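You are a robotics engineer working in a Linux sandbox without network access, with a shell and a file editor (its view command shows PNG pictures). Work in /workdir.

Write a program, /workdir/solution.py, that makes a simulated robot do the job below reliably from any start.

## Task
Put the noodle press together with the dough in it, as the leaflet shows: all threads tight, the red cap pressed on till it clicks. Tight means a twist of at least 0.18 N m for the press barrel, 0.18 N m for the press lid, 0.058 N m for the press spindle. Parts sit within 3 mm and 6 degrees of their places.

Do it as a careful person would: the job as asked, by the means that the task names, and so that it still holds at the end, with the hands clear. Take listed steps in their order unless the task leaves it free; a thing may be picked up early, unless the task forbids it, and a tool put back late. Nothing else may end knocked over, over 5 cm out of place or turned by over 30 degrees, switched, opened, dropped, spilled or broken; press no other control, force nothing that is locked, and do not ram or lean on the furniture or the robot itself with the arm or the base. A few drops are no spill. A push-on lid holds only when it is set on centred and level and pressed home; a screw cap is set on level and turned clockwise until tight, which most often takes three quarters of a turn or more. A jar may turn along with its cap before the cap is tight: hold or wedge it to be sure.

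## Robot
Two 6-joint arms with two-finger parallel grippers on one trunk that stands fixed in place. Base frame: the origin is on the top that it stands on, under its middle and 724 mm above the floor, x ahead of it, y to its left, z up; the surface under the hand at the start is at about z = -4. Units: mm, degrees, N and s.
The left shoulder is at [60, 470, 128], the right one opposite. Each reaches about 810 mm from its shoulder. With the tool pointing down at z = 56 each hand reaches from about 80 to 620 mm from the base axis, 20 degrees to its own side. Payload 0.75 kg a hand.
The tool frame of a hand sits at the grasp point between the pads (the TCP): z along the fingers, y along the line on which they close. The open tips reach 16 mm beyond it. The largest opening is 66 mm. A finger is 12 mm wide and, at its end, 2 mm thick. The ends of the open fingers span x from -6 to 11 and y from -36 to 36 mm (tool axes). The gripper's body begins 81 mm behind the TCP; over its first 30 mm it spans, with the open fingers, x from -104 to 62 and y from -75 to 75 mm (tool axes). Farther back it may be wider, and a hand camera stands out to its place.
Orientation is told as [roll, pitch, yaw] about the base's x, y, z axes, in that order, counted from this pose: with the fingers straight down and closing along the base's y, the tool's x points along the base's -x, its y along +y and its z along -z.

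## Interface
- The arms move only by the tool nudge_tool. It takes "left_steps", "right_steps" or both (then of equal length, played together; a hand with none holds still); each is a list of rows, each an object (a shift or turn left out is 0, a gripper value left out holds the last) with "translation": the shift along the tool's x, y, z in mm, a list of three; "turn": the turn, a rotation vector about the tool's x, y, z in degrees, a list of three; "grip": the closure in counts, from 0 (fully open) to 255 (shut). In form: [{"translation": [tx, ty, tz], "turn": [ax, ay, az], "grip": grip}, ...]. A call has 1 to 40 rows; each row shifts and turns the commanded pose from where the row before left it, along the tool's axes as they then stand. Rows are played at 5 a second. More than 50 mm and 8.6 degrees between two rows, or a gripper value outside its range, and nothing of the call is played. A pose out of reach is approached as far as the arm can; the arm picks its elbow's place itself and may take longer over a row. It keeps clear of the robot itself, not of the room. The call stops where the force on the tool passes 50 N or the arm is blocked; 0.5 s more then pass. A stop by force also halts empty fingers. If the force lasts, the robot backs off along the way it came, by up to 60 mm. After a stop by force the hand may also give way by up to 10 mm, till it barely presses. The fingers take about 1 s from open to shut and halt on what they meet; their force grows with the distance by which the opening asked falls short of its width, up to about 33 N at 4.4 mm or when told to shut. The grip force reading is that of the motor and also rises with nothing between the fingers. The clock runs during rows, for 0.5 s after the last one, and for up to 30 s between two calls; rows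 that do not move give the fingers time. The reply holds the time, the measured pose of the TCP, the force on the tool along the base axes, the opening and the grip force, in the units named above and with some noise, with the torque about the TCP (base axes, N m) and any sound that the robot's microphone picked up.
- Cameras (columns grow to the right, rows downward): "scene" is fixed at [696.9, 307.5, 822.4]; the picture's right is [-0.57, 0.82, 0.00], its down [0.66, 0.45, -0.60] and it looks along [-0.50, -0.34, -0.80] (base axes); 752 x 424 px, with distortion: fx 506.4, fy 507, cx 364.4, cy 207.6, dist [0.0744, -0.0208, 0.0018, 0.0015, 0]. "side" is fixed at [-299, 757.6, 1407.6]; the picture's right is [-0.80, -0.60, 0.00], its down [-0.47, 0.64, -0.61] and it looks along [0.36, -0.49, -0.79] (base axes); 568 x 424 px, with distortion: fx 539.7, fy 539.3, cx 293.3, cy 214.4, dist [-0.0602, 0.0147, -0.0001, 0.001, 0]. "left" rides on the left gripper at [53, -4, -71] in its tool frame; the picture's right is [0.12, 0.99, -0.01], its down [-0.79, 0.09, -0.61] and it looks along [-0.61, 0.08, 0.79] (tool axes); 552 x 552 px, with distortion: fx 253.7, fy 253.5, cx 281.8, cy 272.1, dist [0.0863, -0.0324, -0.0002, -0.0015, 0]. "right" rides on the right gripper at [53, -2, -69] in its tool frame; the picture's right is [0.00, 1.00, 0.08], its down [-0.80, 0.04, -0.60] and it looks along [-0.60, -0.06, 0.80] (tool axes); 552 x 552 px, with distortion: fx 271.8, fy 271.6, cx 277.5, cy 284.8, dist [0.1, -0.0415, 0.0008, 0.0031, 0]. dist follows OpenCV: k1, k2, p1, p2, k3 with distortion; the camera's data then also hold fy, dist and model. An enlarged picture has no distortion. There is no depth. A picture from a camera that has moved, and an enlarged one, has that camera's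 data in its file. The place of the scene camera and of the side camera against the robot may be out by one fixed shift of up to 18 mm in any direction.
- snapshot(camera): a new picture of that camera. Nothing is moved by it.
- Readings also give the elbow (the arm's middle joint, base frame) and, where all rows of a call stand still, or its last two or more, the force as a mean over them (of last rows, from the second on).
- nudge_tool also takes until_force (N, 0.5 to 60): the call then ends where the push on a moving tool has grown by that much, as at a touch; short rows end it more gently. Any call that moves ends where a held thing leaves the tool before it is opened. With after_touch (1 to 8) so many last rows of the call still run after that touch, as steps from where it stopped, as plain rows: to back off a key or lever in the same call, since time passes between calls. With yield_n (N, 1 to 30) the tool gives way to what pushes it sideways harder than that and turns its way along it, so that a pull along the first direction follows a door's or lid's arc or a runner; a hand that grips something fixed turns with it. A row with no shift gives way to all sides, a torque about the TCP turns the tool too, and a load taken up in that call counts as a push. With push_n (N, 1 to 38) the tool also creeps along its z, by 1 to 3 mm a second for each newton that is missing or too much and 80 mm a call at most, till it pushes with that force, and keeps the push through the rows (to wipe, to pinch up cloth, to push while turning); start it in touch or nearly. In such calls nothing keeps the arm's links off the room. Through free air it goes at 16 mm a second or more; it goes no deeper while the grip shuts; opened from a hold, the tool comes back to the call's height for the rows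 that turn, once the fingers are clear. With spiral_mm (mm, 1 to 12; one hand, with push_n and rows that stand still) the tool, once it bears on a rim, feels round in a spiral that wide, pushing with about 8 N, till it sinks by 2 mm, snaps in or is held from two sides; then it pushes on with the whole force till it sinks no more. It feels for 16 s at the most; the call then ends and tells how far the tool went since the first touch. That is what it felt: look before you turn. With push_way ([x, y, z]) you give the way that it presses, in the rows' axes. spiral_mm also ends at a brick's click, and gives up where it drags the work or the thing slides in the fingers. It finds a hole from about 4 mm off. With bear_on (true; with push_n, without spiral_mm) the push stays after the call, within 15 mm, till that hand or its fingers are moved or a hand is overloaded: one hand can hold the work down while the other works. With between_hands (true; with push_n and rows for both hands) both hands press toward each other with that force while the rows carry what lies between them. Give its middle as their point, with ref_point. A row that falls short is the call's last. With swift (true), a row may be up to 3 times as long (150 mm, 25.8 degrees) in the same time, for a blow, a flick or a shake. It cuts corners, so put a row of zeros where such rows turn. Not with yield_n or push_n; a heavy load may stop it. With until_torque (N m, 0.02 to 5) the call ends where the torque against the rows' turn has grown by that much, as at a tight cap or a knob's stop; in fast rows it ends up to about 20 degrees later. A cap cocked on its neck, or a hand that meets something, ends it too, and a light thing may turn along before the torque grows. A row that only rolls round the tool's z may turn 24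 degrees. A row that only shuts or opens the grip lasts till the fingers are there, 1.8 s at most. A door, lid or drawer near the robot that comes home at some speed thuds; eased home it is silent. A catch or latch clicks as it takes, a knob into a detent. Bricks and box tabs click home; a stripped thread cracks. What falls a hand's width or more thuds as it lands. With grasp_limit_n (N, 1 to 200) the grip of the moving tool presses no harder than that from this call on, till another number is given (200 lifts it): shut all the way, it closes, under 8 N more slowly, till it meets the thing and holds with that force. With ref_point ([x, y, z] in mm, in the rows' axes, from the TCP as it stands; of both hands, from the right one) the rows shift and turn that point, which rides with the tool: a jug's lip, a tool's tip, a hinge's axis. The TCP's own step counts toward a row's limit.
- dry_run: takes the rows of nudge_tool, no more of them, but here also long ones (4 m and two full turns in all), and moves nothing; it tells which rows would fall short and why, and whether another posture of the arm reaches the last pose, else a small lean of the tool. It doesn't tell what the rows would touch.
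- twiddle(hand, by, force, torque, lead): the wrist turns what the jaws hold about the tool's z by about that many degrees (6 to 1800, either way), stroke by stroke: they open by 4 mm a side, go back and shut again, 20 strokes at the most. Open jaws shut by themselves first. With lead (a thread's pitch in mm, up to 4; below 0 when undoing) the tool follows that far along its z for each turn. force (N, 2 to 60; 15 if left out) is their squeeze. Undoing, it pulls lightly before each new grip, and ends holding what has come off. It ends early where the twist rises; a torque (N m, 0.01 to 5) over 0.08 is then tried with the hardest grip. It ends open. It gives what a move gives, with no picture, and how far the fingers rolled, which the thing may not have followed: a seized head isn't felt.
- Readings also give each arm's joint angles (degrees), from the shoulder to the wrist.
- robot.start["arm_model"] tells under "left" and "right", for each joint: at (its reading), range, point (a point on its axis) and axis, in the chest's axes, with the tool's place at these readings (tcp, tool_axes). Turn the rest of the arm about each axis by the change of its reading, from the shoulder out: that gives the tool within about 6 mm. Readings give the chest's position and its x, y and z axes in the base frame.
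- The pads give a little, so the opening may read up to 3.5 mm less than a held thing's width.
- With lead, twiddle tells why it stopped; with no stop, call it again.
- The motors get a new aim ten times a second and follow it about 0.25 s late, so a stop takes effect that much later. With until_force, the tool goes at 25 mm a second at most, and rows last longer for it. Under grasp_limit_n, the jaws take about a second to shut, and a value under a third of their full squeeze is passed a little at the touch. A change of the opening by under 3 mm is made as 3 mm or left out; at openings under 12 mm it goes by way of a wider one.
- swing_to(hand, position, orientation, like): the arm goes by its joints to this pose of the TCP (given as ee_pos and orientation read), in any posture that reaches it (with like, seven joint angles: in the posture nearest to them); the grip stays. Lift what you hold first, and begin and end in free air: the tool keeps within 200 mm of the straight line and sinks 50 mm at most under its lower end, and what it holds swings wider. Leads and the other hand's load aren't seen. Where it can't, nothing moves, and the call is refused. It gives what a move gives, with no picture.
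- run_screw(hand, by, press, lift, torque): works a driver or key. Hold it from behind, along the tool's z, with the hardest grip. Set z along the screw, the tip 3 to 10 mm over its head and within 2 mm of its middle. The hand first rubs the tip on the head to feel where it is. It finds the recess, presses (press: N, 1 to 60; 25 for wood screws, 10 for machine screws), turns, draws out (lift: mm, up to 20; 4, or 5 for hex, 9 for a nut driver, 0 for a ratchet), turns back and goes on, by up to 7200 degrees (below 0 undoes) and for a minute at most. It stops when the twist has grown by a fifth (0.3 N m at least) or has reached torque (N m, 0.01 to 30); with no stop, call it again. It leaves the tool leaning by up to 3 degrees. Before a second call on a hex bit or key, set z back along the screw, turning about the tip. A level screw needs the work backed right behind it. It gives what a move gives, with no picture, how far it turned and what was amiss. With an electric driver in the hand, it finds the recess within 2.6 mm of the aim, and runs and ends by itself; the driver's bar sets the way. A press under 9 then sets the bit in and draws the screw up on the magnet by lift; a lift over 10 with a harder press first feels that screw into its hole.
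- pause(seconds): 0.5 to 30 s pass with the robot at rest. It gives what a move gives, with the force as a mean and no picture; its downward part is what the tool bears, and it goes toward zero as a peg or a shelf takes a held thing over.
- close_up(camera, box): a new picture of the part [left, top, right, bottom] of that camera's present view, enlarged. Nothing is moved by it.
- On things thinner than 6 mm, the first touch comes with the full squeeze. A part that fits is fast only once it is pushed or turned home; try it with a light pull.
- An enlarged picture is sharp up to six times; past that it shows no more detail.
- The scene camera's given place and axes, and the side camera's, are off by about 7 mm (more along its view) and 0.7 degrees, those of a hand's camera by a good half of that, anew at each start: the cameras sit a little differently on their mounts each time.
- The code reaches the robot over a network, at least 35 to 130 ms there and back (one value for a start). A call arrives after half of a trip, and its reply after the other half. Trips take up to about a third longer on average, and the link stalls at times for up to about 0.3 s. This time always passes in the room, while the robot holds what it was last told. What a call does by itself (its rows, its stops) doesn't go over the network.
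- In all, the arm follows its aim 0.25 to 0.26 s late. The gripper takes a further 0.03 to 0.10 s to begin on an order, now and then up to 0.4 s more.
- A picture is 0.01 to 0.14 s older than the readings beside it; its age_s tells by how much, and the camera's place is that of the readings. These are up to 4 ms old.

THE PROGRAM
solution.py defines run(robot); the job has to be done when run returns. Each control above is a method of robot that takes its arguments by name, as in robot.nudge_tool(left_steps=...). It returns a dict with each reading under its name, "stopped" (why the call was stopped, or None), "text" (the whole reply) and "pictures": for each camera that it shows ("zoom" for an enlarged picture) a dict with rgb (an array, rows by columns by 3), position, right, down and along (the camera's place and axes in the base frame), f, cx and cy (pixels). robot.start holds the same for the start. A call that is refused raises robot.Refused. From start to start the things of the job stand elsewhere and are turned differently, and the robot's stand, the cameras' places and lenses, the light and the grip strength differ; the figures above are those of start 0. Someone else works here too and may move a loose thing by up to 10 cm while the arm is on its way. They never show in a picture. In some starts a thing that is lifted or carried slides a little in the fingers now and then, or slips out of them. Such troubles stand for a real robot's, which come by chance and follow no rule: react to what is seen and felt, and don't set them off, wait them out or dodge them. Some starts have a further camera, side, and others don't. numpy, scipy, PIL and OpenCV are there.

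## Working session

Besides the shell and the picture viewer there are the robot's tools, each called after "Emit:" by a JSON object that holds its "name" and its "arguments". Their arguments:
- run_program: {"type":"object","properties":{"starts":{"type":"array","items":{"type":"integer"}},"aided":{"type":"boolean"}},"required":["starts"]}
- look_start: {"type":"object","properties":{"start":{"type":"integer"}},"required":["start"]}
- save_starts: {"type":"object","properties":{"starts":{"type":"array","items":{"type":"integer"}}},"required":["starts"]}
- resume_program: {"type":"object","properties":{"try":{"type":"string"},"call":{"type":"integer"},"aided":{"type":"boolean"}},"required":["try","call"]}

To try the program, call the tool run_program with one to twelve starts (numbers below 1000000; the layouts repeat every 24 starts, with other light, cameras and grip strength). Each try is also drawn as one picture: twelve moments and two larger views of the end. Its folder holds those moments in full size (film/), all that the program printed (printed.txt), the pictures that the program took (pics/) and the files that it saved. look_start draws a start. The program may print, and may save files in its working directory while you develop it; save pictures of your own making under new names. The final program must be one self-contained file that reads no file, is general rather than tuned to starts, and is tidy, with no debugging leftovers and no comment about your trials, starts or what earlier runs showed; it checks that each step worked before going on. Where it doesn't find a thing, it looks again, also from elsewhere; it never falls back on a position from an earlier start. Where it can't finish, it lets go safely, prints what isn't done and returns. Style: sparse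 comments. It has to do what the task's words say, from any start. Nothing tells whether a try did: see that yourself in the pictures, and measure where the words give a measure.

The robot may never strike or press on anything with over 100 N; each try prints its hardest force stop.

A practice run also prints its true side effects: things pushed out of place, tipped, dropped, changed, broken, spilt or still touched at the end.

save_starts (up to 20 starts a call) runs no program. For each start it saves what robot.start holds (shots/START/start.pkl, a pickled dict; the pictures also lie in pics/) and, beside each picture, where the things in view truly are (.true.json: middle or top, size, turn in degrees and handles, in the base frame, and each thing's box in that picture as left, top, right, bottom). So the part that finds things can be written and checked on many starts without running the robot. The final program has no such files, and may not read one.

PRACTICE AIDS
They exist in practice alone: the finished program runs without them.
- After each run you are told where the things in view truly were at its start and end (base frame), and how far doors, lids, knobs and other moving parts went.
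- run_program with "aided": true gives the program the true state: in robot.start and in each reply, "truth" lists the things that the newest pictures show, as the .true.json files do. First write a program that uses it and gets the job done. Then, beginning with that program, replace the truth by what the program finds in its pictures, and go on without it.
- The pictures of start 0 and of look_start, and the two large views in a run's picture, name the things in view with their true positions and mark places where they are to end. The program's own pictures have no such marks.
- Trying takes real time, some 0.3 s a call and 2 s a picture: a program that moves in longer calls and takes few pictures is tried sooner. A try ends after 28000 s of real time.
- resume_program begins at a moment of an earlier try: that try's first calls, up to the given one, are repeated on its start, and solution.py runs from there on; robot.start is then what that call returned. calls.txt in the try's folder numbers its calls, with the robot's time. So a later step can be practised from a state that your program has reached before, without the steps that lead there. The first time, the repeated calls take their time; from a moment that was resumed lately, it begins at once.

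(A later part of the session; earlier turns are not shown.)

```bash
cd /workdir && cat src/f_calib.py src/g_world.py src/h_sight.py
```

```text
# ---------------------------------------------------------------- calibration

def calibrate_mount(arm):
    """Find the camera's true place on the hand from the outline of the fingers at two openings."""
    shots = []
    for gap in (24.0, WIDEST):
        arm.set_gap(gap)
        view = arm.snap_round(carry(arm.tool, [[4, -62, 0], [4, 62, 0]]))
        shots.append((View(view.rgb, view.f, view.centre, arm.given_mount), Fingers(arm.gap)))
    mount, support = fit_mount(shots, arm.given_mount)
    if support < 0.6:
        raise Trouble(f"the {arm.name} camera does not show its fingers clearly")
    arm.mount = mount


def fit_mount(shots, given):
    grid = np.stack(np.meshgrid(*[np.arange(-n, n + 1, 1.0) for n in (14, 12, 18)]), -1).reshape(-1, 3)
    merit = -1e-4 * (grid ** 2).sum(1)
    for view, fingers in shots:
        points, _, normals, _ = outline(view, Body([fingers], np.eye(4), 1.0))
        normals *= 4 * np.sign(points[:, 1:2])
        grey, pixels = view.blurred(1.5).mean(2), view.project(points[::2] + grid[:, None])
        merit += np.clip(lookup(grey, pixels - normals[::2]) - lookup(grey, pixels + normals[::2]), -0.4, 0.4).mean(1)
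    eye, offset = frame(at=given[:3, 3]), shift(*grid[np.argmax(merit)])

    def hand(x):
        return offset @ moved(eye, x) @ inv(eye)

    spread = np.repeat([1.5, 0.005], 3)
    fit = Fit([view for view, _ in shots], lambda x: [Body([f], hand(x), 1.0) for _, f in shots], spread, paired=True)
    return inv(hand(fit.x)) @ given, fit.support


class Calibration:
    """Both arms' errors, the parts' scale and the board's height, from sightings of things upright on the board."""

    def __init__(self, arms):
        self.arms, self.sightings = arms, []
        self.scale, self.board = 0.955, 7.0

    def add(self, arm, mark, pose, height, covariance):
        """pose is that of the point which lies height (unscaled) above the foot of the thing called mark."""
        seen = inv(arm.camera) @ pose
        seen[:3, 3] /= self.scale
        noise = covariance[:5, :5] + np.diag([0.3, 0.3, 0.4, 0.003, 0.003]) ** 2
        self.sightings.append((arm, arm.q, arm.error_terms(arm.q, arm.load), mark, seen, height,
                               np.linalg.inv(np.linalg.cholesky(noise))))

    def count(self, arm):
        return sum(sighting[0] is arm for sighting in self.sightings)

    def doubt(self, arm):
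        """Roughly by how many radians the arm's camera may still be misjudged."""
        return 0.05 / (1 + self.count(arm)) ** 1.5

    def linearised(self, sighting, marks):
        arm, q, terms, mark, seen, height, whiten = sighting
        size = len(ERROR_SPREAD)
        q = q + terms @ arm.errors[:14]
        tool = arm.forward(q)[0]
        camera = tool @ moved(arm.mount, arm.errors[17:])
        pose = camera @ frame(seen, seen[:3, 3] * self.scale)
        ray, axes = pose[:3, 3] - camera[:3, 3], tool[:3, :3]
        slope = np.zeros((6, 2 * size + 2 + 2 * len(marks)))
        own = slope[:, self.arms.index(arm) * size:]
        own[:, :14] = arm.jacobian(q, pose[:3, 3]) @ terms
        own[:3, 14:23] = np.hstack([np.eye(3), axes, np.cross(axes.T, ray).T])
        own[3:, 20:23] = axes
        slope[:3, 2 * size:2 * size + 2] = np.c_[ray / self.scale - height * Z, -Z]
        slope[:2, 2 * size + 2 + 2 * marks.index(mark):][:, :2] = -np.eye(2)
        miss = np.r_[pose[:3, 3] + arm.errors[14:17] - (self.board + height * self.scale) * Z, -pose[1, 2], pose[0, 2]]
        return whiten @ slope[:5], whiten @ miss

    def solve(self, rounds=1):
        marks = list(dict.fromkeys(s[3] for s in self.sightings))
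        spread = np.r_[ERROR_SPREAD, ERROR_SPREAD, 0.025, 6.0, [1e4] * 2 * len(marks)]
        size = len(ERROR_SPREAD)
        for _ in range(rounds):
            slope, miss = map(np.array, zip(*[self.linearised(s, marks) for s in self.sightings]))
            slope *= spread
            now = np.r_[self.arms[0].errors, self.arms[1].errors, self.scale - 0.955, self.board - 7.0,
                        np.zeros(2 * len(marks))] / spread
            weight = np.ones(len(miss))
            for _ in range(6):
                a = (slope * weight[:, None, None]).reshape(-1, len(now))
                step = -np.linalg.solve(a.T @ a + np.eye(len(now)), a.T @ (miss * weight[:, None]).ravel() + now)
                self.misses = ((miss + slope @ step) ** 2).sum(1)
                weight = (1 + self.misses / 12) ** -0.5
            step *= spread
            for k, arm in enumerate(self.arms):
                arm.errors = arm.errors + step[k * size:(k + 1) * size]
            self.scale += step[2 * size]
            self.board += step[2 * size + 1]


# ---------------------------------------------------------------- the parts and the room between them

TIP = np.array([3.0, 0.0, 15.0])
REST = np.radians([-8, -15, 100, 0, 95, 0])


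class Part:
    """A part is held where it is width wide, with the fingertips at the height tips.

    Coming down on the press it first meets it at the height entry, and it ends at the height seat.
    """

    def __init__(self, name, solids, tips, width, entry, seat, mass, force=200, twist=0.0):
        self.name, self.solids, self.tips, self.width = name, solids, tips, width
        self.entry, self.seat, self.mass, self.force, self.twist = entry, seat, mass, force, twist
        self.hull = [(s.place, s.a[:, 0].max() * (1.3 if isinstance(s, Square) else 1), *np.sort(s.a[:, 1])[[0, -1]])
                     for s in solids]
        self.cloud = np.vstack([carry(place, ring(radius, z, 10)) for place, radius, low, high in self.hull
                                for z in np.linspace(low, high, 2 + int((high - low) / 30))])
        self.radius, self.height = np.hypot(*self.cloud.T[:2]).max(), self.cloud[:, 2].max()
        self.rise = self.height - tips + 25
        self.anchor, self.base, self.moves = None, None, 0
        self.lost, self.fallen = True, False

    def put(self, arm, pose, held=False):
        """Note the pose relative to the arm, so that it gains from later calibration."""
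        self.anchor, self.base = (arm, None if held else arm.q, arm.load, inv(arm.tool) @ pose), None

    def attach(self, base, relative):
        self.base = base, relative

    @property
    def pose(self):
        if self.base:
            return self.base[0].pose @ self.base[1]
        arm, q, load, relative = self.anchor
        return (arm.tool if q is None else arm.true_pose(q, load)) @ relative


def ring(radius, z, count):
    angles = np.arange(count) * 2 * math.pi / count
    return np.c_[radius * np.cos(angles), radius * np.sin(angles), np.full(count, z)]


def block(xs, ys, zs):
    return np.stack(np.meshgrid(xs, ys, zs), -1).reshape(-1, 3).astype(float)


def finger_cloud(gap):
    slices = [block(np.linspace(-1.5 - 0.37 * d, 9 + 0.2 * d, 3), gap / 2 + np.linspace(0, 2 + 0.44 * d, 2), [15.5 - d])
              for d in (0, 8, 18, 30, 45, 60, 78)]
    return np.vstack([points * [1, side, 1] for points in slices for side in (-1, 1)])


PALM = np.vstack([block(np.linspace(-40, 62, 6), np.linspace(-75, 75, 9), [-81, -111]),
                  block([-104, -83, -62], np.linspace(-40, 40, 5), [-81, -111, -140]),
                  block([-45, 0, 45], [-45, 0, 45], [-140, -170, -200]),
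                  block([42, 66], [-14, 14], [-68])])


def hull_distance(points, hull):
    """The least distance from the points to cylinders, each given as frame, radius, low and high end."""
    least = math.inf
    for place, radius, low, high in hull:
        x, y, z = carry(inv(place), points).T
        out, along = np.hypot(x, y) - radius, np.maximum(low - z, z - high)
        least = min(least, np.where((out > 0) & (along > 0), np.hypot(out, along), np.maximum(out, along)).min())
    return least


class Bench:
    """Where everything is, and how the arms get about between the things."""

    def __init__(self, robot):
        self.arms = self.left, self.right = [Arm(robot, "left"), Arm(robot, "right")]
        self.calibration = Calibration(self.arms)
        self.parts = [Part("stand", STAND, 65.5, 52.6, 0, 0, 0.3),
                      Part("die", DIE, 5.5, 45.8, 74, 70, 0.05),
                      Part("barrel", BARREL, 73, 54, 74, 62, 0.12, twist=0.18),
                      Part("dough", DOUGH, 36, 39, 157, 80, 0.06, force=3),
                      Part("piston", PISTON, 15.5, 14, 157, 131, 0.02),
                      Part("lid", LID, 21, 26, 157, 145, 0.06, twist=0.18),
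                      Part("spindle", SPINDLE, 55, 21.8, 175, 157, 0.05, twist=0.058),
                      Part("handle", HANDLE, 4.5, 20.8, 248, 224, 0.05),
                      Part("cap", CAP, 4, 19.2, 248, 238, 0.0)]
        (self.stand, self.die, self.barrel, self.dough, self.piston, self.lid, self.spindle, self.handle,
         self.cap) = self.parts
        self.marks = [self.stand, self.die, self.piston, self.lid]
        self.press, self.fixtures = [self.stand], []
        self.board = shift(318, -28)

    @property
    def scale(self):
        return self.calibration.scale

    @property
    def level(self):
        return self.calibration.board

    def body(self, part, pose=None):
        return Body(part.solids, part.pose if pose is None else pose, self.scale)

    def cloud(self, part, pose=None):
        return carry(part.pose if pose is None else pose, part.cloud * self.scale)

    def middle(self, part, pose=None):
        return carry(part.pose if pose is None else pose, Z * part.height * self.scale / 2)

    def inset(self, points):
        """How far the points lie inside the board's edge."""
        return (BOARD[:2] * self.scale - abs(carry(inv(self.board), points)[..., :2])).min(-1)

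    def grounded(self, points):
        """The points of the board, or of the table beside it, that lie under these."""
        return points * [1, 1, 0] + Z * (self.level - BOARD[2] * (self.inset(points) < 0))[..., None]

    def on_press(self, part):
        if part.lost or part is self.stand:
            return part is self.stand and len(self.press) > 1
        return apart(self.middle(part), self.stand.pose[:3, 3]) < 40 and self.middle(part)[2] > self.level + 55

    def hull(self, part, pose=None):
        pose, s = part.pose if pose is None else pose, self.scale
        if part is self.handle and part in self.press:
            return [(pose, 66 * s, -part.seat * s, part.height * s)]
        legs = [(pose, 66 * s, 0, 42 * s), (pose, 50 * s, 0, 54 * s)] * (part is self.stand)
        return [(pose @ frame(m, m[:3, 3] * s), r * s, low * s, high * s) for m, r, low, high in part.hull] + legs

    def others(self, *but):
        return [part for part in self.parts if part.anchor and part not in but]

    def obstacles(self, *but):
        post = (shift(), 50, 0, 600)
        return [post] + [cylinder for part in self.others(*but) for cylinder in self.hull(part)]

    def clearance(self, points, obstacles):
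        """The least distance from the points to the obstacles and to the leaflet, which leans behind the board."""
        x, y, z = carry(inv(self.board), points).T
        leaflet = np.maximum(0.9 * (170 * self.scale - x) + 0.43 * z, abs(y) - 250)
        return min(hull_distance(points, obstacles), leaflet.min())

    def arm_cloud(self, arm, q, hand):
        origins = arm.forward(q)[2]
        forearm = np.linspace(origins[2], origins[4], 8)[2:, None] + 32 * np.array([X, -X, Y, -Y, -Z])
        return np.vstack([carry(arm.true_pose(q, arm.load), hand), *forearm])

    def hand_cloud(self, arm):
        held = [carry(inv(arm.tool), self.cloud(arm.held))] if arm.held else []
        return np.vstack([PALM, finger_cloud(arm.gap), *held])

    def raised(self, arm, q, hand, floor):
        """Joints with the hand lifted above floor, and drawn in as far as its reach asks for."""
        pose = arm.forward(q)[0]
        pose[2, 3] += max(0, floor - carry(pose, hand)[:, 2].min())
        wrist = carry(pose, -LINKS[5]) - arm.shoulder
        pose[:2, 3] -= unit(wrist[:2]) * max(0, length(wrist[:2]) - math.sqrt(max(595 ** 2 - wrist[2] ** 2, 9e4)))
        return np.clip(arm.inverse(pose, q[5]), JOINT_LOW, JOINT_HIGH)

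    def travel(self, arm, goal):
        """Go to these joints by the lowest way that leaves room."""
        hand, obstacles, ways = self.hand_cloud(arm), self.obstacles(arm.held), []

        def room(path):
            points = np.vstack([self.arm_cloud(arm, q, hand) for q in path])
            return min(self.clearance(points, obstacles), points[:, 2].min() - self.level)

        wanted = min(25, room([arm.q, goal]) - 2)
        far = np.linalg.norm(carry(arm.tool, hand) - carry(arm.true_pose(goal), hand), axis=1).min() > 60
        for aside, floor in itertools.product((0, -0.4, 0.4), (0, 70, 115, 150, 190, 230, 280)[2 * far:]):
            legs = [(0, 70), (aside, 70), (aside, floor)] if aside else [(0, floor)]
            out, back = ([self.raised(arm, q + np.eye(6)[0] * waist, hand, self.level + height) for waist, height in legs]
                         for q in (arm.q, goal))
            path = dense([arm.q, *out, *back[::-1], goal])
            ways.append((room(path), path))
            if ways[-1][0] >= wanted:
                break
        clear, path = best_of(ways)
        if clear < min(wanted - 3, 3):
            raise Trouble(f"the {arm.name} arm has no free way")
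        arm.follow(path, 28 if arm.held else 40)

    def park(self, arm):
        rest = REST * [arm.side, 1, 1, 1, 1, 1]
        if abs(arm.q - rest).max() > 0.1:
            self.travel(arm, rest)


# ---------------------------------------------------------------- looking

# The tilts at which each part can come to rest, the likeliest first.
TILTS = {"stand": (0,), "die": (0, 90), "barrel": (93, 0, 180), "dough": (0, 90), "piston": (0, 139, 180),
         "lid": (0, 143, 180), "spindle": (0, 85), "handle": (0,), "cap": (0, 90, 180)}


def upright(pose):
    return frame(swing(pose[:3, 2], Z) @ pose, pose[:3, 3])


def tilt_of(pose):
    return angle_between(pose[:3, 2], Z)


def lying(pose):
    return abs(pose[2, 2]) < 0.5


def better(*fits):
    return max(fits, key=lambda fit: fit.support)


class Watcher(Bench):
    """Finds and measures the parts with the hands' cameras."""

    def picture(self, arm, points, margin):
        sideways = np.vstack([arm.camera[:3, :2].T, -arm.camera[:3, :2].T])
        return arm.snap_round((points + margin * sideways[:, None]).reshape(-1, 3))

    def turned(self, part, pose, rotation):
        """The pose after a rotation, given in the base's axes, about the part's middle."""
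        middle = shift(*self.middle(part, pose))
        return middle @ rotation @ inv(middle) @ pose

    def resting(self, part):
        pose = part.pose
        return self.turned(part, pose, swing(pose[:3, 2], Z)) if tilt_of(pose) < 5 + 200 * self.doubt else pose

    def rest(self, part, tilt):
        """The part's pose when it rests at this tilt with its middle over the origin."""
        pose = turn(Y, -tilt) @ shift(z=-part.height * self.scale / 2)
        return shift(z=-self.cloud(part, pose)[:, 2].min()) @ pose

    def rests(self, part, tilt):
        period = 360 if tilt % 180 else 180 if part is self.handle else 1
        return [turn(Z, yaw) @ self.rest(part, tilt) for yaw in range(0, period, 12)]

    @property
    def doubt(self):
        return max(self.calibration.doubt(arm) for arm in self.arms)

    def match(self, view, part, poses, shifts, spread, others=()):
        """The best fit from these guesses; a part that lies is tried both ways round."""
        def fitted(guesses):
            bodies = likeliest(view, [[self.body(part, pose)] for pose in guesses], shifts, others)
            return fit_rigid([view], bodies, shift(*self.middle(part, bodies[0].pose)), spread, others)

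        fit = fitted(poses)
        return better(fit, fitted([self.turned(part, fit.pose, turn(Z, 180))])) if lying(fit.pose) else fit

    def locate(self, arm, part, reach=6.0):
        """Measure a part that is within reach mm of where it is thought to be."""
        pose, doubt = self.resting(part), self.calibration.doubt(arm)
        view = self.picture(arm, self.cloud(part, pose), reach + 3)
        others = [self.body(other) for other in self.others(part) if not other.lost]
        spread = np.r_[1.0, 1.0, 1.5 + 80 * doubt, [0.012 + doubt] * 3]
        if part is self.handle or tilt_of(pose) > 1:
            spread[2:] += [1.5, 0.04, 0.04, 0.04]
        elif part in (self.dough, self.cap):
            spread[2:] *= 0.05
        shifts = level_grid(reach, max(1.0, reach / 20))
        fit = self.match(view, part, [pose], shifts, spread, others)
        for tilt in TILTS[part.name] * part.fallen:
            guesses = [shift(*self.grounded(self.middle(part))) @ rest for rest in self.rests(part, tilt)]
            fit = better(fit, self.match(view, part, guesses, shifts, [1, 1, 1.5, 0.02, 0.02, 0.1], others))
        if part is self.handle or (fit.support < 0.58 and part not in (self.dough, self.spindle)):
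            tilted = [self.turned(part, fit.pose, turn(axis, lean)) for axis in ring(1, 0, 12) for lean in (8, 16, 26)]
            fit = better(fit, self.match(view, part, tilted, level_grid(6, 1.0), spread * 2, others))
        if part is self.spindle:
            spun_round = [fit.pose @ turn(Z, yaw) for yaw in range(0, 90, 5)]
            fit = self.match(view, part, spun_round, level_grid(0.4, 0.4), [*spread[:5], 0.05], others)
        if fit.support < 0.45 or fit.count < 40:
            return False
        part.moves += int(apart(fit.pose[:3, 3], pose[:3, 3]) > 5 + 1500 * self.doubt)
        part.put(arm, fit.pose)
        sunk = self.level - part.pose[2, 3]
        if abs(sunk) < 5 + 600 * doubt and tilt_of(part.pose) < 4 + 400 * doubt:
            if part not in self.marks:
                ray = self.middle(part) - view.eye
                part.put(arm, shift(*ray * sunk / ray[2]) @ part.pose)
            elif fit.support > 0.55:
                self.calibration.add(arm, (part.name, part.moves), frame(part.pose, self.middle(part)),
                                     part.height / 2, fit.covariance)
                self.calibration.solve(2)
        return True

    def locate_press(self, arm, reach=6.0):
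        """Measure what has been built so far, most closely at its top."""
        fixed = [part for part in self.press if part is self.stand or part.twist]
        top = shift(z=(fixed[-1].seat + fixed[-1].height) * self.scale)
        cloud = np.vstack([self.cloud(part) for part in fixed])
        view = self.picture(arm, cloud[cloud[:, 2] > cloud[:, 2].max() - 110], reach + 3)
        others = [self.body(other) for other in self.others(*fixed)]
        bodies = likeliest(view, [[self.body(part) for part in fixed]], level_grid(reach, max(1.0, reach / 20)), others)
        fit = fit_rigid([view], bodies, bodies[0].pose @ top, [1.0, 1.0, 1.5, 0.012, 0.012, 0.03], others)
        if fit.support < 0.45 or fit.count < 40:
            return False
        self.stand.put(arm, upright(fit.pose @ top) @ inv(top))
        return True

    def measure_held(self, arm):
        """Measure how the held part sits between the fingers, where it may have slid or swung."""
        part, tips = arm.held, arm.tool @ shift(*TIP)
        if arm.gap < 2:
            return False
        view = self.picture(arm, self.cloud(part), 12)
        spread = [1.5, 0.1, 0.1, 0.001, 0.001, 0.001] if part is self.dough else [1.5, 1.0, 2.0, 0.03, 0.05, 0.03]
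        fit = fit_rigid([view], [self.body(part)], tips, spread)
        if fit.support < 0.65 and part is not self.dough:
            swung = [[self.body(part, tips @ turn(Y, lean) @ inv(tips) @ part.pose)] for lean in range(-24, 25, 3)]
            bodies = likeliest(view, swung, level_grid(10, 1.0) @ tips[:3, [0, 2, 1]].T)
            fit = better(fit, fit_rigid([view], bodies, tips, spread))
        if fit.support < 0.45:
            return False
        part.put(arm, fit.pose, held=True)
        return True

    def vantages(self, arm, part):
        """Joints from which the camera sees the part, in order round it."""
        middle, hand, obstacles, found = self.middle(part), self.hand_cloud(arm), self.obstacles(arm.held), []
        outward = heading(middle - arm.shoulder)
        for yaw in range(-150, 151, 30):
            for lean in (0, 15, 30, 45):
                pose = (shift(*middle) @ turn(Z, outward) @ turn(Y, -lean) @ turn(Z, yaw) @ frame(DOWN)
                        @ shift(-5, 0, -65 - 0.6 * part.radius - 0.5 * part.height))
                q = arm.joints_for(pose, 0)
                if within_limits(q, 2) and self.clearance(self.arm_cloud(arm, q, hand), obstacles) > 30:
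                    eye = carry(pose, arm.mount[:3, 3])
                    if hull_distance(np.linspace(middle, eye, 20), self.obstacles(part)) > 10:
                        found.append(q)
                        break
        return found
```

```bash
cd /workdir && cat src/i_seek.py src/j_hands.py src/k_plan.py
```

```text
# ---------------------------------------------------------------- searching

# In the order of the search: the part's redness, blueness and brightness against the wood, as logarithms,
# and the least mark for a find.
LOOKS = {"cap": (0.61, 0.03, -0.7, 0.35), "die": (0.03, -0.43, 0.0, 0.5), "stand": (-0.13, 0.25, -0.05, 0.4),
         "piston": (-0.15, 0.3, 0.35, 0.5), "lid": (-0.08, 0.08, -0.11, 0.46), "barrel": (-0.12, 0.25, 0.02, 0.45),
         "dough": (-0.09, 0.07, 0.22, 0.58), "handle": (-0.09, 0.2, -0.61, 0.42), "spindle": (-0.08, 0.17, -0.28, 0.35)}
# Where the left hand looks from (x, y, z, outward lean, yaw); the right one mirrors it.
LOOKOUTS = [(243, 200, 310, 0, 0), (450, 220, 300, 14, 180), (330, 200, 310, 0, -70), (300, 330, 310, 0, 70),
            (170, 230, 290, -20, 0)]


def skin(solids, count=48):
    """Points spread evenly over the solids' faces."""
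    faces = [(solid, i) for solid in solids for i in range(len(solid.a))]
    area = np.cumsum([0] + [length(solid.d[i]) * (solid.a[i, 0] + solid.d[i, 0] / 2) for solid, i in faces])
    points = []
    for k, u in enumerate(np.interp((np.arange(count) + 0.5) / count * area[-1], area, range(len(area)))):
        solid, i = faces[int(u)]
        r, z = solid.a[i] + u % 1 * solid.d[i]
        points.append(carry(solid.place @ turn(Z, 137.5 * k), [r, 0, z]))
    return np.array(points)


class Seeker(Watcher):
    """Searches the board and the table round it for the parts."""

    def look_out(self, arm, x, y, z, lean, yaw):
        pose = shift(x, y * arm.side, z) @ turn(Y, -lean) @ turn(Z, yaw * arm.side) @ frame(DOWN)
        goal = np.clip(arm.joints_for(pose, 0), JOINT_LOW, JOINT_HIGH)
        if arm.held or self.clearance(self.arm_cloud(arm, goal, self.hand_cloud(arm)), self.obstacles()) < 20:
            return []
        self.travel(arm, goal)
        if arm.gap < WIDEST - 4:
            arm.set_gap(WIDEST)
        return [(arm, arm.q, arm.snap(left, 0, 0.62)) for left in (0, 0.38)]

    def find_board(self, views):
        corners = np.array([[1, 1, 0], [-1, 1, 0], [-1, -1, 0], [1, -1, 0], [1, 1, 0]]) * BOARD * self.scale
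        rim = np.vstack([np.linspace(a, b, 25) for a, b in zip(corners, corners[1:])]) + Z * self.level
        ways = np.repeat(unit(np.diff(corners, axis=0)), 25, axis=0)
        for reach, sigma in ((120, 5), (24, 2)):
            shifts, found = level_grid(reach, reach / 14), []
            for yaw in np.linspace(-0.1, 0.1, 13) * reach:
                pose = self.board @ turn(Z, yaw)
                points, tangents = carry(pose, rim), ways @ pose[:3, :3].T
                marks = sum(v.likeness(points + shifts[:, None], v.normals(points, tangents), sigma) for v in views)
                found.append((marks.max(), shift(*shifts[np.argmax(marks)]) @ pose))
            self.board = best_of(found)[1]

    def tints(self, view):
        """The view's colours against the wood, with the parts already found left out."""
        red, green, blue = np.moveaxis(np.log(view.rgb.astype(np.float32) + 10), 2, 0)
        tints, free = np.dstack([red - green, blue - green, green]), view.free.copy()
        for part in self.others():
            if not part.lost:
                cv2.fillConvexPoly(free, cv2.convexHull(np.int32(view.project(self.cloud(part)).clip(-9e3, 9e3))), 0)
        wood = carry(self.board, block(np.linspace(-130, 130, 30), np.linspace(-350, 350, 60), [self.level]))
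        wood = lookup(tints, view.project(wood[view.shows(wood)]))
        return (tints - np.median(wood, axis=0)) * free[..., None] if len(wood) > 50 else 0 * tints

    def finds(self, view, part, rests):
        """Marks and poses for the places where the view has the part's colour and something of its outline."""
        tints, usual, points = self.tints(view), np.array(LOOKS[part.name][:3]), skin(part.solids) * self.scale

        def oddness(places):
            tint = lookup(tints, view.project(places)).mean(-2)
            return np.linalg.norm((tint - usual) / ([0.025, 0.04, 0.11] + abs(usual) * [0.1, 0.2, 0.05]), axis=-1)

        def mark(body):
            hidden = 1 - view.shows(self.cloud(part, body.pose)).mean()
            return agreement(view, [body], np.zeros((1, 3)), 1.0)[0] - 0.08 * oddness(carry(body.pose, points)) - hidden

        spots = self.grounded(carry(self.board, block(np.arange(-320, 185, 5), np.arange(-560, 560, 5), [0])))
        spots = spots[view.shows(spots) & (np.linalg.norm((spots - view.eye)[:, :2], axis=1) < 420)]
        striking = cv2.dilate(np.linalg.norm(tints * [3, 3, 1], axis=2), np.ones((5, 5))) > 0.25
        spots = spots[lookup(striking, view.project(spots + Z * 10)) | (len(rests) == 1)]
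        odd, rough = np.array([oddness(spots[:, None] + carry(pose, points[::2])) for pose in rests]), []
        while len(rough) < 25 and odd.size and odd.min() < 6:
            best = np.argmin(odd.min(0))
            guesses = [[self.body(part, shift(*spots[best]) @ rests[k])] for k in np.argsort(odd[:, best])[:2]]
            rough += likeliest(view, guesses, level_grid(14, 2))
            odd[:, np.linalg.norm(spots - spots[best], axis=1) < 18] = math.inf
        for body in sorted(rough, key=mark)[-3:]:
            spot = shift(*self.grounded(self.middle(part, body.pose)))
            fit = self.match(view, part, [spot @ pose for pose in rests], level_grid(12, 2), [2, 2, 5, 0.03, 0.03, 0.06])
            yield (fit.support + mark(fit.bodies[0])) / 2, fit.pose

    def find(self, part, shots):
        least, found = LOOKS[part.name][3], [(0.0,)]
        for tilt in TILTS[part.name]:
            if part.fallen or best_of(found)[0] < least + 0.08:
                found += [(*find, arm, q) for arm, q, view in shots
                          for find in self.finds(view, part, self.rests(part, tilt))]
        if best_of(found)[0] > least:
            _, pose, arm, q = best_of(found)
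            part.anchor, part.lost, part.moves = (arm, q, 0.0, inv(arm.true_pose(q)) @ pose), False, part.moves + 1

    def survey(self, with_board=False):
        """Find all loose parts anew, looking from more places for as long as one is missing."""
        loose = [getattr(self, name) for name in LOOKS]
        loose = [part for part in loose if not self.on_press(part) and part not in (self.left.held, self.right.held)]
        for part in loose:
            part.lost = True
        for places in (LOOKOUTS[:2], LOOKOUTS[2:3], LOOKOUTS[3:]):
            if any(part.lost for part in loose):
                shots = [shot for arm in self.arms for place in places for shot in self.look_out(arm, *place)]
                if with_board and places == LOOKOUTS[:2]:
                    self.find_board([view for *_, view in shots])
                for part in loose:
                    if part.lost:
                        self.find(part, shots)

    def orbit(self, arm):
        """Look at the nearest parts from several sides, which tells the arm's errors."""
        marks = sorted((part for part in self.marks if not part.lost),
                       key=lambda part: apart(part.pose[:3, 3], arm.shoulder) - 300 * (part is self.stand))
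        self.park(self.arms[arm is self.left])
        for part in marks[:3]:
            found = self.vantages(arm, part)
            if found and self.calibration.count(arm) < 6:
                for k in np.linspace(0, len(found) - 1, 6 if self.calibration.count(arm) < 3 else 4)[1:-1]:
                    self.travel(arm, found[round(k)])
                    self.locate(arm, part, 45)
        self.park(arm)


# ---------------------------------------------------------------- taking and setting down

# The fingers cross the part's axis at this height and tilt, and their tips end depth beyond it.
Hold = collections.namedtuple("Hold", "height width tilt depth aside", defaults=(0, 0, TIP[0]))
EASIEST = 18.0


class Handler(Seeker):
    """Takes parts from the board and sets them down again."""

    def hand_at(self, pose, hold, yaw=0):
        return (pose @ shift(z=hold.height * self.scale) @ turn(Z, yaw + 180 * (hold.tilt < 0)) @ turn(Y, hold.tilt)
                @ frame(DOWN) @ shift(-hold.aside, 0, hold.depth - TIP[2]))

    def usual_hold(self, part):
        return Hold(part.tips, part.width, aside=0 if part.twist else TIP[0])

    def opening(self, hold):
        return min(WIDEST, hold.width * self.scale + 16)

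    def ease(self, arm, part, hold, poses):
        """Marks for bringing the hand down to each of these poses; below zero it cannot be done."""
        fingers, obstacles, marks = finger_cloud(self.opening(hold)), self.obstacles(part), []
        for pose in poses:
            q, mark = arm.joints_for(pose, 0), -100.0
            above = (arm.joints_for(p, q[5]) for p in (shift(z=part.rise) @ pose, pose @ shift(z=-part.rise)))
            if within_limits(q, 4) and all(within_limits(joints, 2) for joints in above):
                floor = self.grounded(pose[:3, 3])[2]
                room = min(self.clearance(self.arm_cloud(arm, q, np.vstack([PALM, fingers])), obstacles) - 3,
                           carry(pose, PALM)[:, 2].min() - self.level - 9, 20 * (carry(pose, fingers)[:, 2].min() - floor))
                strain = 0.1 * abs(q[5]) + 0.5 * max(0, 0.9 - q[2]) + max(0, 0.5 - q[4])
                mark = min(room, EASIEST) / (1 + strain)
            marks.append(mark)
        return np.array(marks)

    def grasps(self, arm, part, hold):
        """The best mark and yaw for taking the part with this hold."""
        pose = self.grasp_frame(part)
        yaws = (0, 180) if part is self.handle else (0,) if 30 < tilt_of(pose) < 170 else range(0, 360, 20)
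        return best_of(zip(self.ease(arm, part, hold, [self.hand_at(pose, hold, yaw) for yaw in yaws]), yaws))

    def grasp_frame(self, part):
        """The part's pose, spun so that its x points up if it lies and ahead if it stands."""
        pose = self.resting(part)
        if part is self.handle:
            return pose
        return pose @ turn(Z, heading(pose[2 if 30 < tilt_of(pose) < 170 else 0, :2]))

    def take(self, arm, part, hold):
        self.park(self.arms[arm is self.left])
        arm.set_gap(self.opening(hold))
        for _ in range(3):
            mark, yaw = self.grasps(arm, part, hold)
            if mark < 0:
                raise Trouble(f"there is no room to take the {part.name}")
            planned = self.hand_at(self.grasp_frame(part), hold, yaw)
            self.travel(arm, arm.joints_for(shift(z=part.rise) @ planned, 0))
            if not self.locate(arm, part, 12) and not (self.locate(arm, part, 45) and self.locate(arm, part)):
                raise Trouble(f"the {part.name} is not where it was")
            goal = self.hand_at(self.grasp_frame(part), hold, yaw)
            if apart(goal[:3, 3], planned[:3, 3]) < 10 and length(difference(goal, planned)[3:]) < 0.15:
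                break
        else:
            raise Trouble(f"the {part.name} does not keep still")
        arm.glide(shift(z=12) @ goal)
        arm.settle(goal, TIP, 1.0, 1.2)
        arm.set_gap(0, part.force)
        if abs(arm.gap + 1.5 - hold.width * self.scale) > 4:
            raise Trouble(f"the fingers did not close on the {part.name}")
        held = inv(arm.tool) @ (self.grasp_frame(part) @ turn(Z, yaw) if abs(hold.tilt) > 35 else self.resting(part))
        held[1, 3] -= carry(held, Z * hold.height * self.scale)[1]
        arm.held, arm.load, self.hold = part, part.mass, hold
        part.moves, part.fallen = part.moves + 1, False
        part.put(arm, arm.tool @ held, held=True)
        arm.glide(shift(z=40 if part is self.spindle or self.on_press(part) else 25) @ arm.tool, 8)
        self.check_held(arm)

    def check_held(self, arm):
        if not self.measure_held(arm):
            raise Trouble(f"the {arm.held.name} is not in the hand")

    def placing(self, arm, part, hold, spot, tilt):
        """The best mark and pose for leaving the part at this spot and tilt."""
        poses = [shift(*spot) @ turn(Z, yaw) @ self.rest(part, tilt) for yaw in range(0, 360, 20)]
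        marks = self.ease(arm, part, hold, [self.hand_at(pose, hold) for pose in poses])
        if tilt > 70 and marks.max() > 0:
            later = [self.hand_at(pose, hold._replace(tilt=way * (tilt - 38))) for way in (-1, 1) for pose in poses]
            marks = np.minimum(marks, 3 * self.ease(arm, part, hold, later).reshape(2, -1).max(0))
        return best_of(zip(marks, poses))

    def set_down(self, arm, pose):
        part = arm.held
        self.travel(arm, arm.joints_for(shift(z=25) @ self.hand_at(pose, self.hold), 0))
        self.check_held(arm)
        goal = frame(swing(part.pose[:3, 2], pose[:3, 2]) @ part.pose, pose[:3, 3]) @ inv(part.pose) @ arm.tool
        arm.glide(shift(z=8) @ goal, 8)
        arm.glide(shift(z=-3) @ goal, 3, free=False)
        if part.pose[2, 3] > pose[2, 3] + 6:
            raise Trouble(f"something is in the way of the {part.name}")
        self.let_go(arm, self.opening(self.hold))
        part.fallen = tilt_of(pose) > 10
        if not self.locate(arm, part, 30 if part.fallen else 10):
            part.fallen = True
            raise Trouble(f"the {part.name} did not stay where it was put")

    def let_go(self, arm, gap):
        part = arm.held
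        part.put(arm, part.pose)
        arm.held, arm.load = None, 0.0
        arm.bear(0)
        arm.set_gap(gap)
        arm.glide(arm.tool @ shift(z=-part.rise), 8)


# ---------------------------------------------------------------- making room

# The width of each part where it is taken when it lies, and the heights along its axis that will do.
WAISTS = {"die": (45.8, 5), "barrel": (54, 50, 60, 72), "dough": (39, 25), "piston": (45.8, 6), "lid": (62, 8),
          "spindle": (21.8, 61), "cap": (19.2, 6)}


class Planner(Handler):
    """Chooses a site where the right hand reaches the press's top, and brings the parts within that hand's reach."""

    site = None

    def spots(self, inset, near, far):
        spots = carry(self.board, block(np.arange(-170, 171, 10), np.arange(-410, 411, 10), [self.level]))
        reach = apart(spots, self.right.shoulder)
        return spots[(self.inset(spots) > inset) & (reach > near) & (reach < far)]

    def berth(self, part):
        """How far from the press's axis the part has to be for the hand to get at it."""
        return {self.cap: 150, self.spindle: 125, self.handle: 125}.get(part, 112)

    def leeway(self, part, sites):
        nearest = apart(sites[..., None, :], self.cloud(part)).min(-1)
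        return np.minimum(apart(sites, self.middle(part)) - self.berth(part), nearest - 72 * self.scale - 16)

    def choose_site(self):
        sites = self.spots(76 * self.scale, 330, 460)
        marks = -0.2 * sites[:, 1] - 0.3 * np.maximum(apart(sites, self.right.shoulder) - 430, 0)
        for part in self.others(*self.press):
            leeway = self.leeway(part, sites)
            marks += np.minimum(leeway, 20) / 2 - (leeway < 6) * (500 if part in (self.spindle, self.handle) else 100)
        self.site = sites[np.argmax(marks)]

    def free_spots(self, part):
        """Marks and places for standing the part, first those where the right hand can take it."""
        radius = part.radius * self.scale
        spots = self.spots(radius + 10, 280, 900)
        reach = apart(spots, self.right.shoulder)
        room = np.full(len(spots), 55.0)
        if part is not self.stand:
            room = np.minimum(room, 15 + apart(spots, self.site) - max(self.berth(part), radius + 90))
        for points in [self.cloud(other) for other in self.others(part)] + self.fixtures:
            room = np.minimum(room, apart(spots[:, None], points).min(1) - radius)
        marks = (room + np.minimum(self.inset(spots) - radius, 40)) / 5 - 0.008 * apart(spots, self.middle(part))
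        marks -= np.clip(0.06 * (reach - 480), 0, 8 if tilt_of(part.pose) > 30 else 30)
        found = []
        for k in np.argsort(-marks):
            if room[k] > 22:
                found.append((marks[k], spots[k]))
                room[apart(spots, spots[k]) < 28] = 0
        return found

    def handlings(self, part):
        """Worths, holds, and the tilts at which to leave the part; one handling turns it by a right angle at most."""
        tilt = tilt_of(part.pose)
        if tilt < 30:
            return [(0, self.usual_hold(part), 0)] + [(-0.3 * abs(lean), Hold(part.tips + 1, part.width, lean), 0)
                                                      for lean in (-35, -20, 20, 35)]
        width, *heights = WAISTS.get(part.name, (0,))
        return [(-0.3 * end - 0.15 * abs(lean - 30 * (end < tilt)) - 0.2 * (height - heights[0]),
                 Hold(height, width, way * (tilt - lean), min(10, width / 5, height / 2)), end)
                for height in heights for lean in (-15, 0, 12, 22, 31, 39, 48) for way in (-1, 1)
                for end in (max(0, tilt - 87) if height < 40 or tilt > 100 else 0, tilt)]

    def best_place(self, arm, part, hold, tilt, spots, least=-1000.0):
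        best = least, None
        for worth, spot in spots:
            if worth + EASIEST - 3 > best[0] and apart(spot, arm.shoulder) < 600 + 3 * abs(abs(hold.tilt) - tilt):
                ease, pose = self.placing(arm, part, hold, spot, tilt)
                if ease > 1:
                    later = self.placing(self.right, part, self.usual_hold(part), spot, 0)[0] if tilt < 30 else 20
                    worth -= 30 / max(later - 1, 1) + 0.05 * max(apart(spot, arm.shoulder) - 560, 0)
                    best = best_of([best, (worth + ease, pose)])
        return best

    def plan(self, part, spots):
        """The best arm, hold and new pose for moving the part to one of the spots."""
        options, best = [], (-1000.0,)
        for arm, (worth, hold, tilt) in itertools.product(self.arms, self.handlings(part)):
            if carry(self.hand_at(self.rest(part, tilt), hold), PALM)[:, 2].min() > 10:
                ease = self.grasps(arm, part, hold)[0]
                options += [(worth + ease - 30 / ease, arm, hold, tilt)] if ease > 0.5 else []
        for worth, arm, hold, tilt in sorted(options, key=lambda option: -option[0]):
            mark, pose = self.best_place(arm, part, hold, tilt, spots, best[0] - worth + 2)
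            if pose is not None:
                best = worth + mark, arm, hold, pose
        return best[1:]

    def move(self, part, *favourites):
        """Move the part to a free spot or, if a neighbour hems it in, move that."""
        neighbours = sorted(self.others(*self.press, part), key=lambda p: apart(self.middle(p), self.middle(part)))
        for thing in [part] + [p for p in neighbours if apart(self.middle(p), self.middle(part)) < 130]:
            plan = self.plan(thing, list(favourites * (thing is part)) + self.free_spots(thing))
            if plan:
                arm, hold, pose = plan
                self.take(arm, thing, hold)
                return self.set_down(arm, pose)
        raise Trouble(f"there is no way to move the {part.name}")

    def put_away(self, arm):
        spots = [(worth, spot) for worth, spot in self.free_spots(arm.held) if apart(spot, self.middle(arm.held)) > 70]
        for tilt in (0, max(0, abs(self.hold.tilt) - 38)):
            pose = self.best_place(arm, arm.held, self.hold, tilt, spots)[1]
            if pose is not None:
                return self.set_down(arm, pose)
        raise Trouble(f"there is no room to set the {arm.held.name} down")

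    def bring(self, part):
        """Move the part till it stands upright where the right hand can take it."""
        for _ in range(6):
            if tilt_of(part.pose) < 30 and self.grasps(self.right, part, self.usual_hold(part))[0] > 2:
                return
            self.move(part)
        raise Trouble(f"the {part.name} could not be brought within reach")

    def place_stand(self):
        for _ in range(6):
            self.choose_site()
            if apart(self.middle(self.stand), self.right.shoulder) < 466:
                self.site = self.middle(self.stand)
            crowding = [part for part in self.others(*self.press) if self.leeway(part, self.site) < 0]
            if crowding:
                self.move(crowding[0])
            elif apart(self.middle(self.stand), self.site) > 1:
                self.move(self.stand, (50, self.site))
            else:
                return
        raise Trouble("there is no room to build the press")
```

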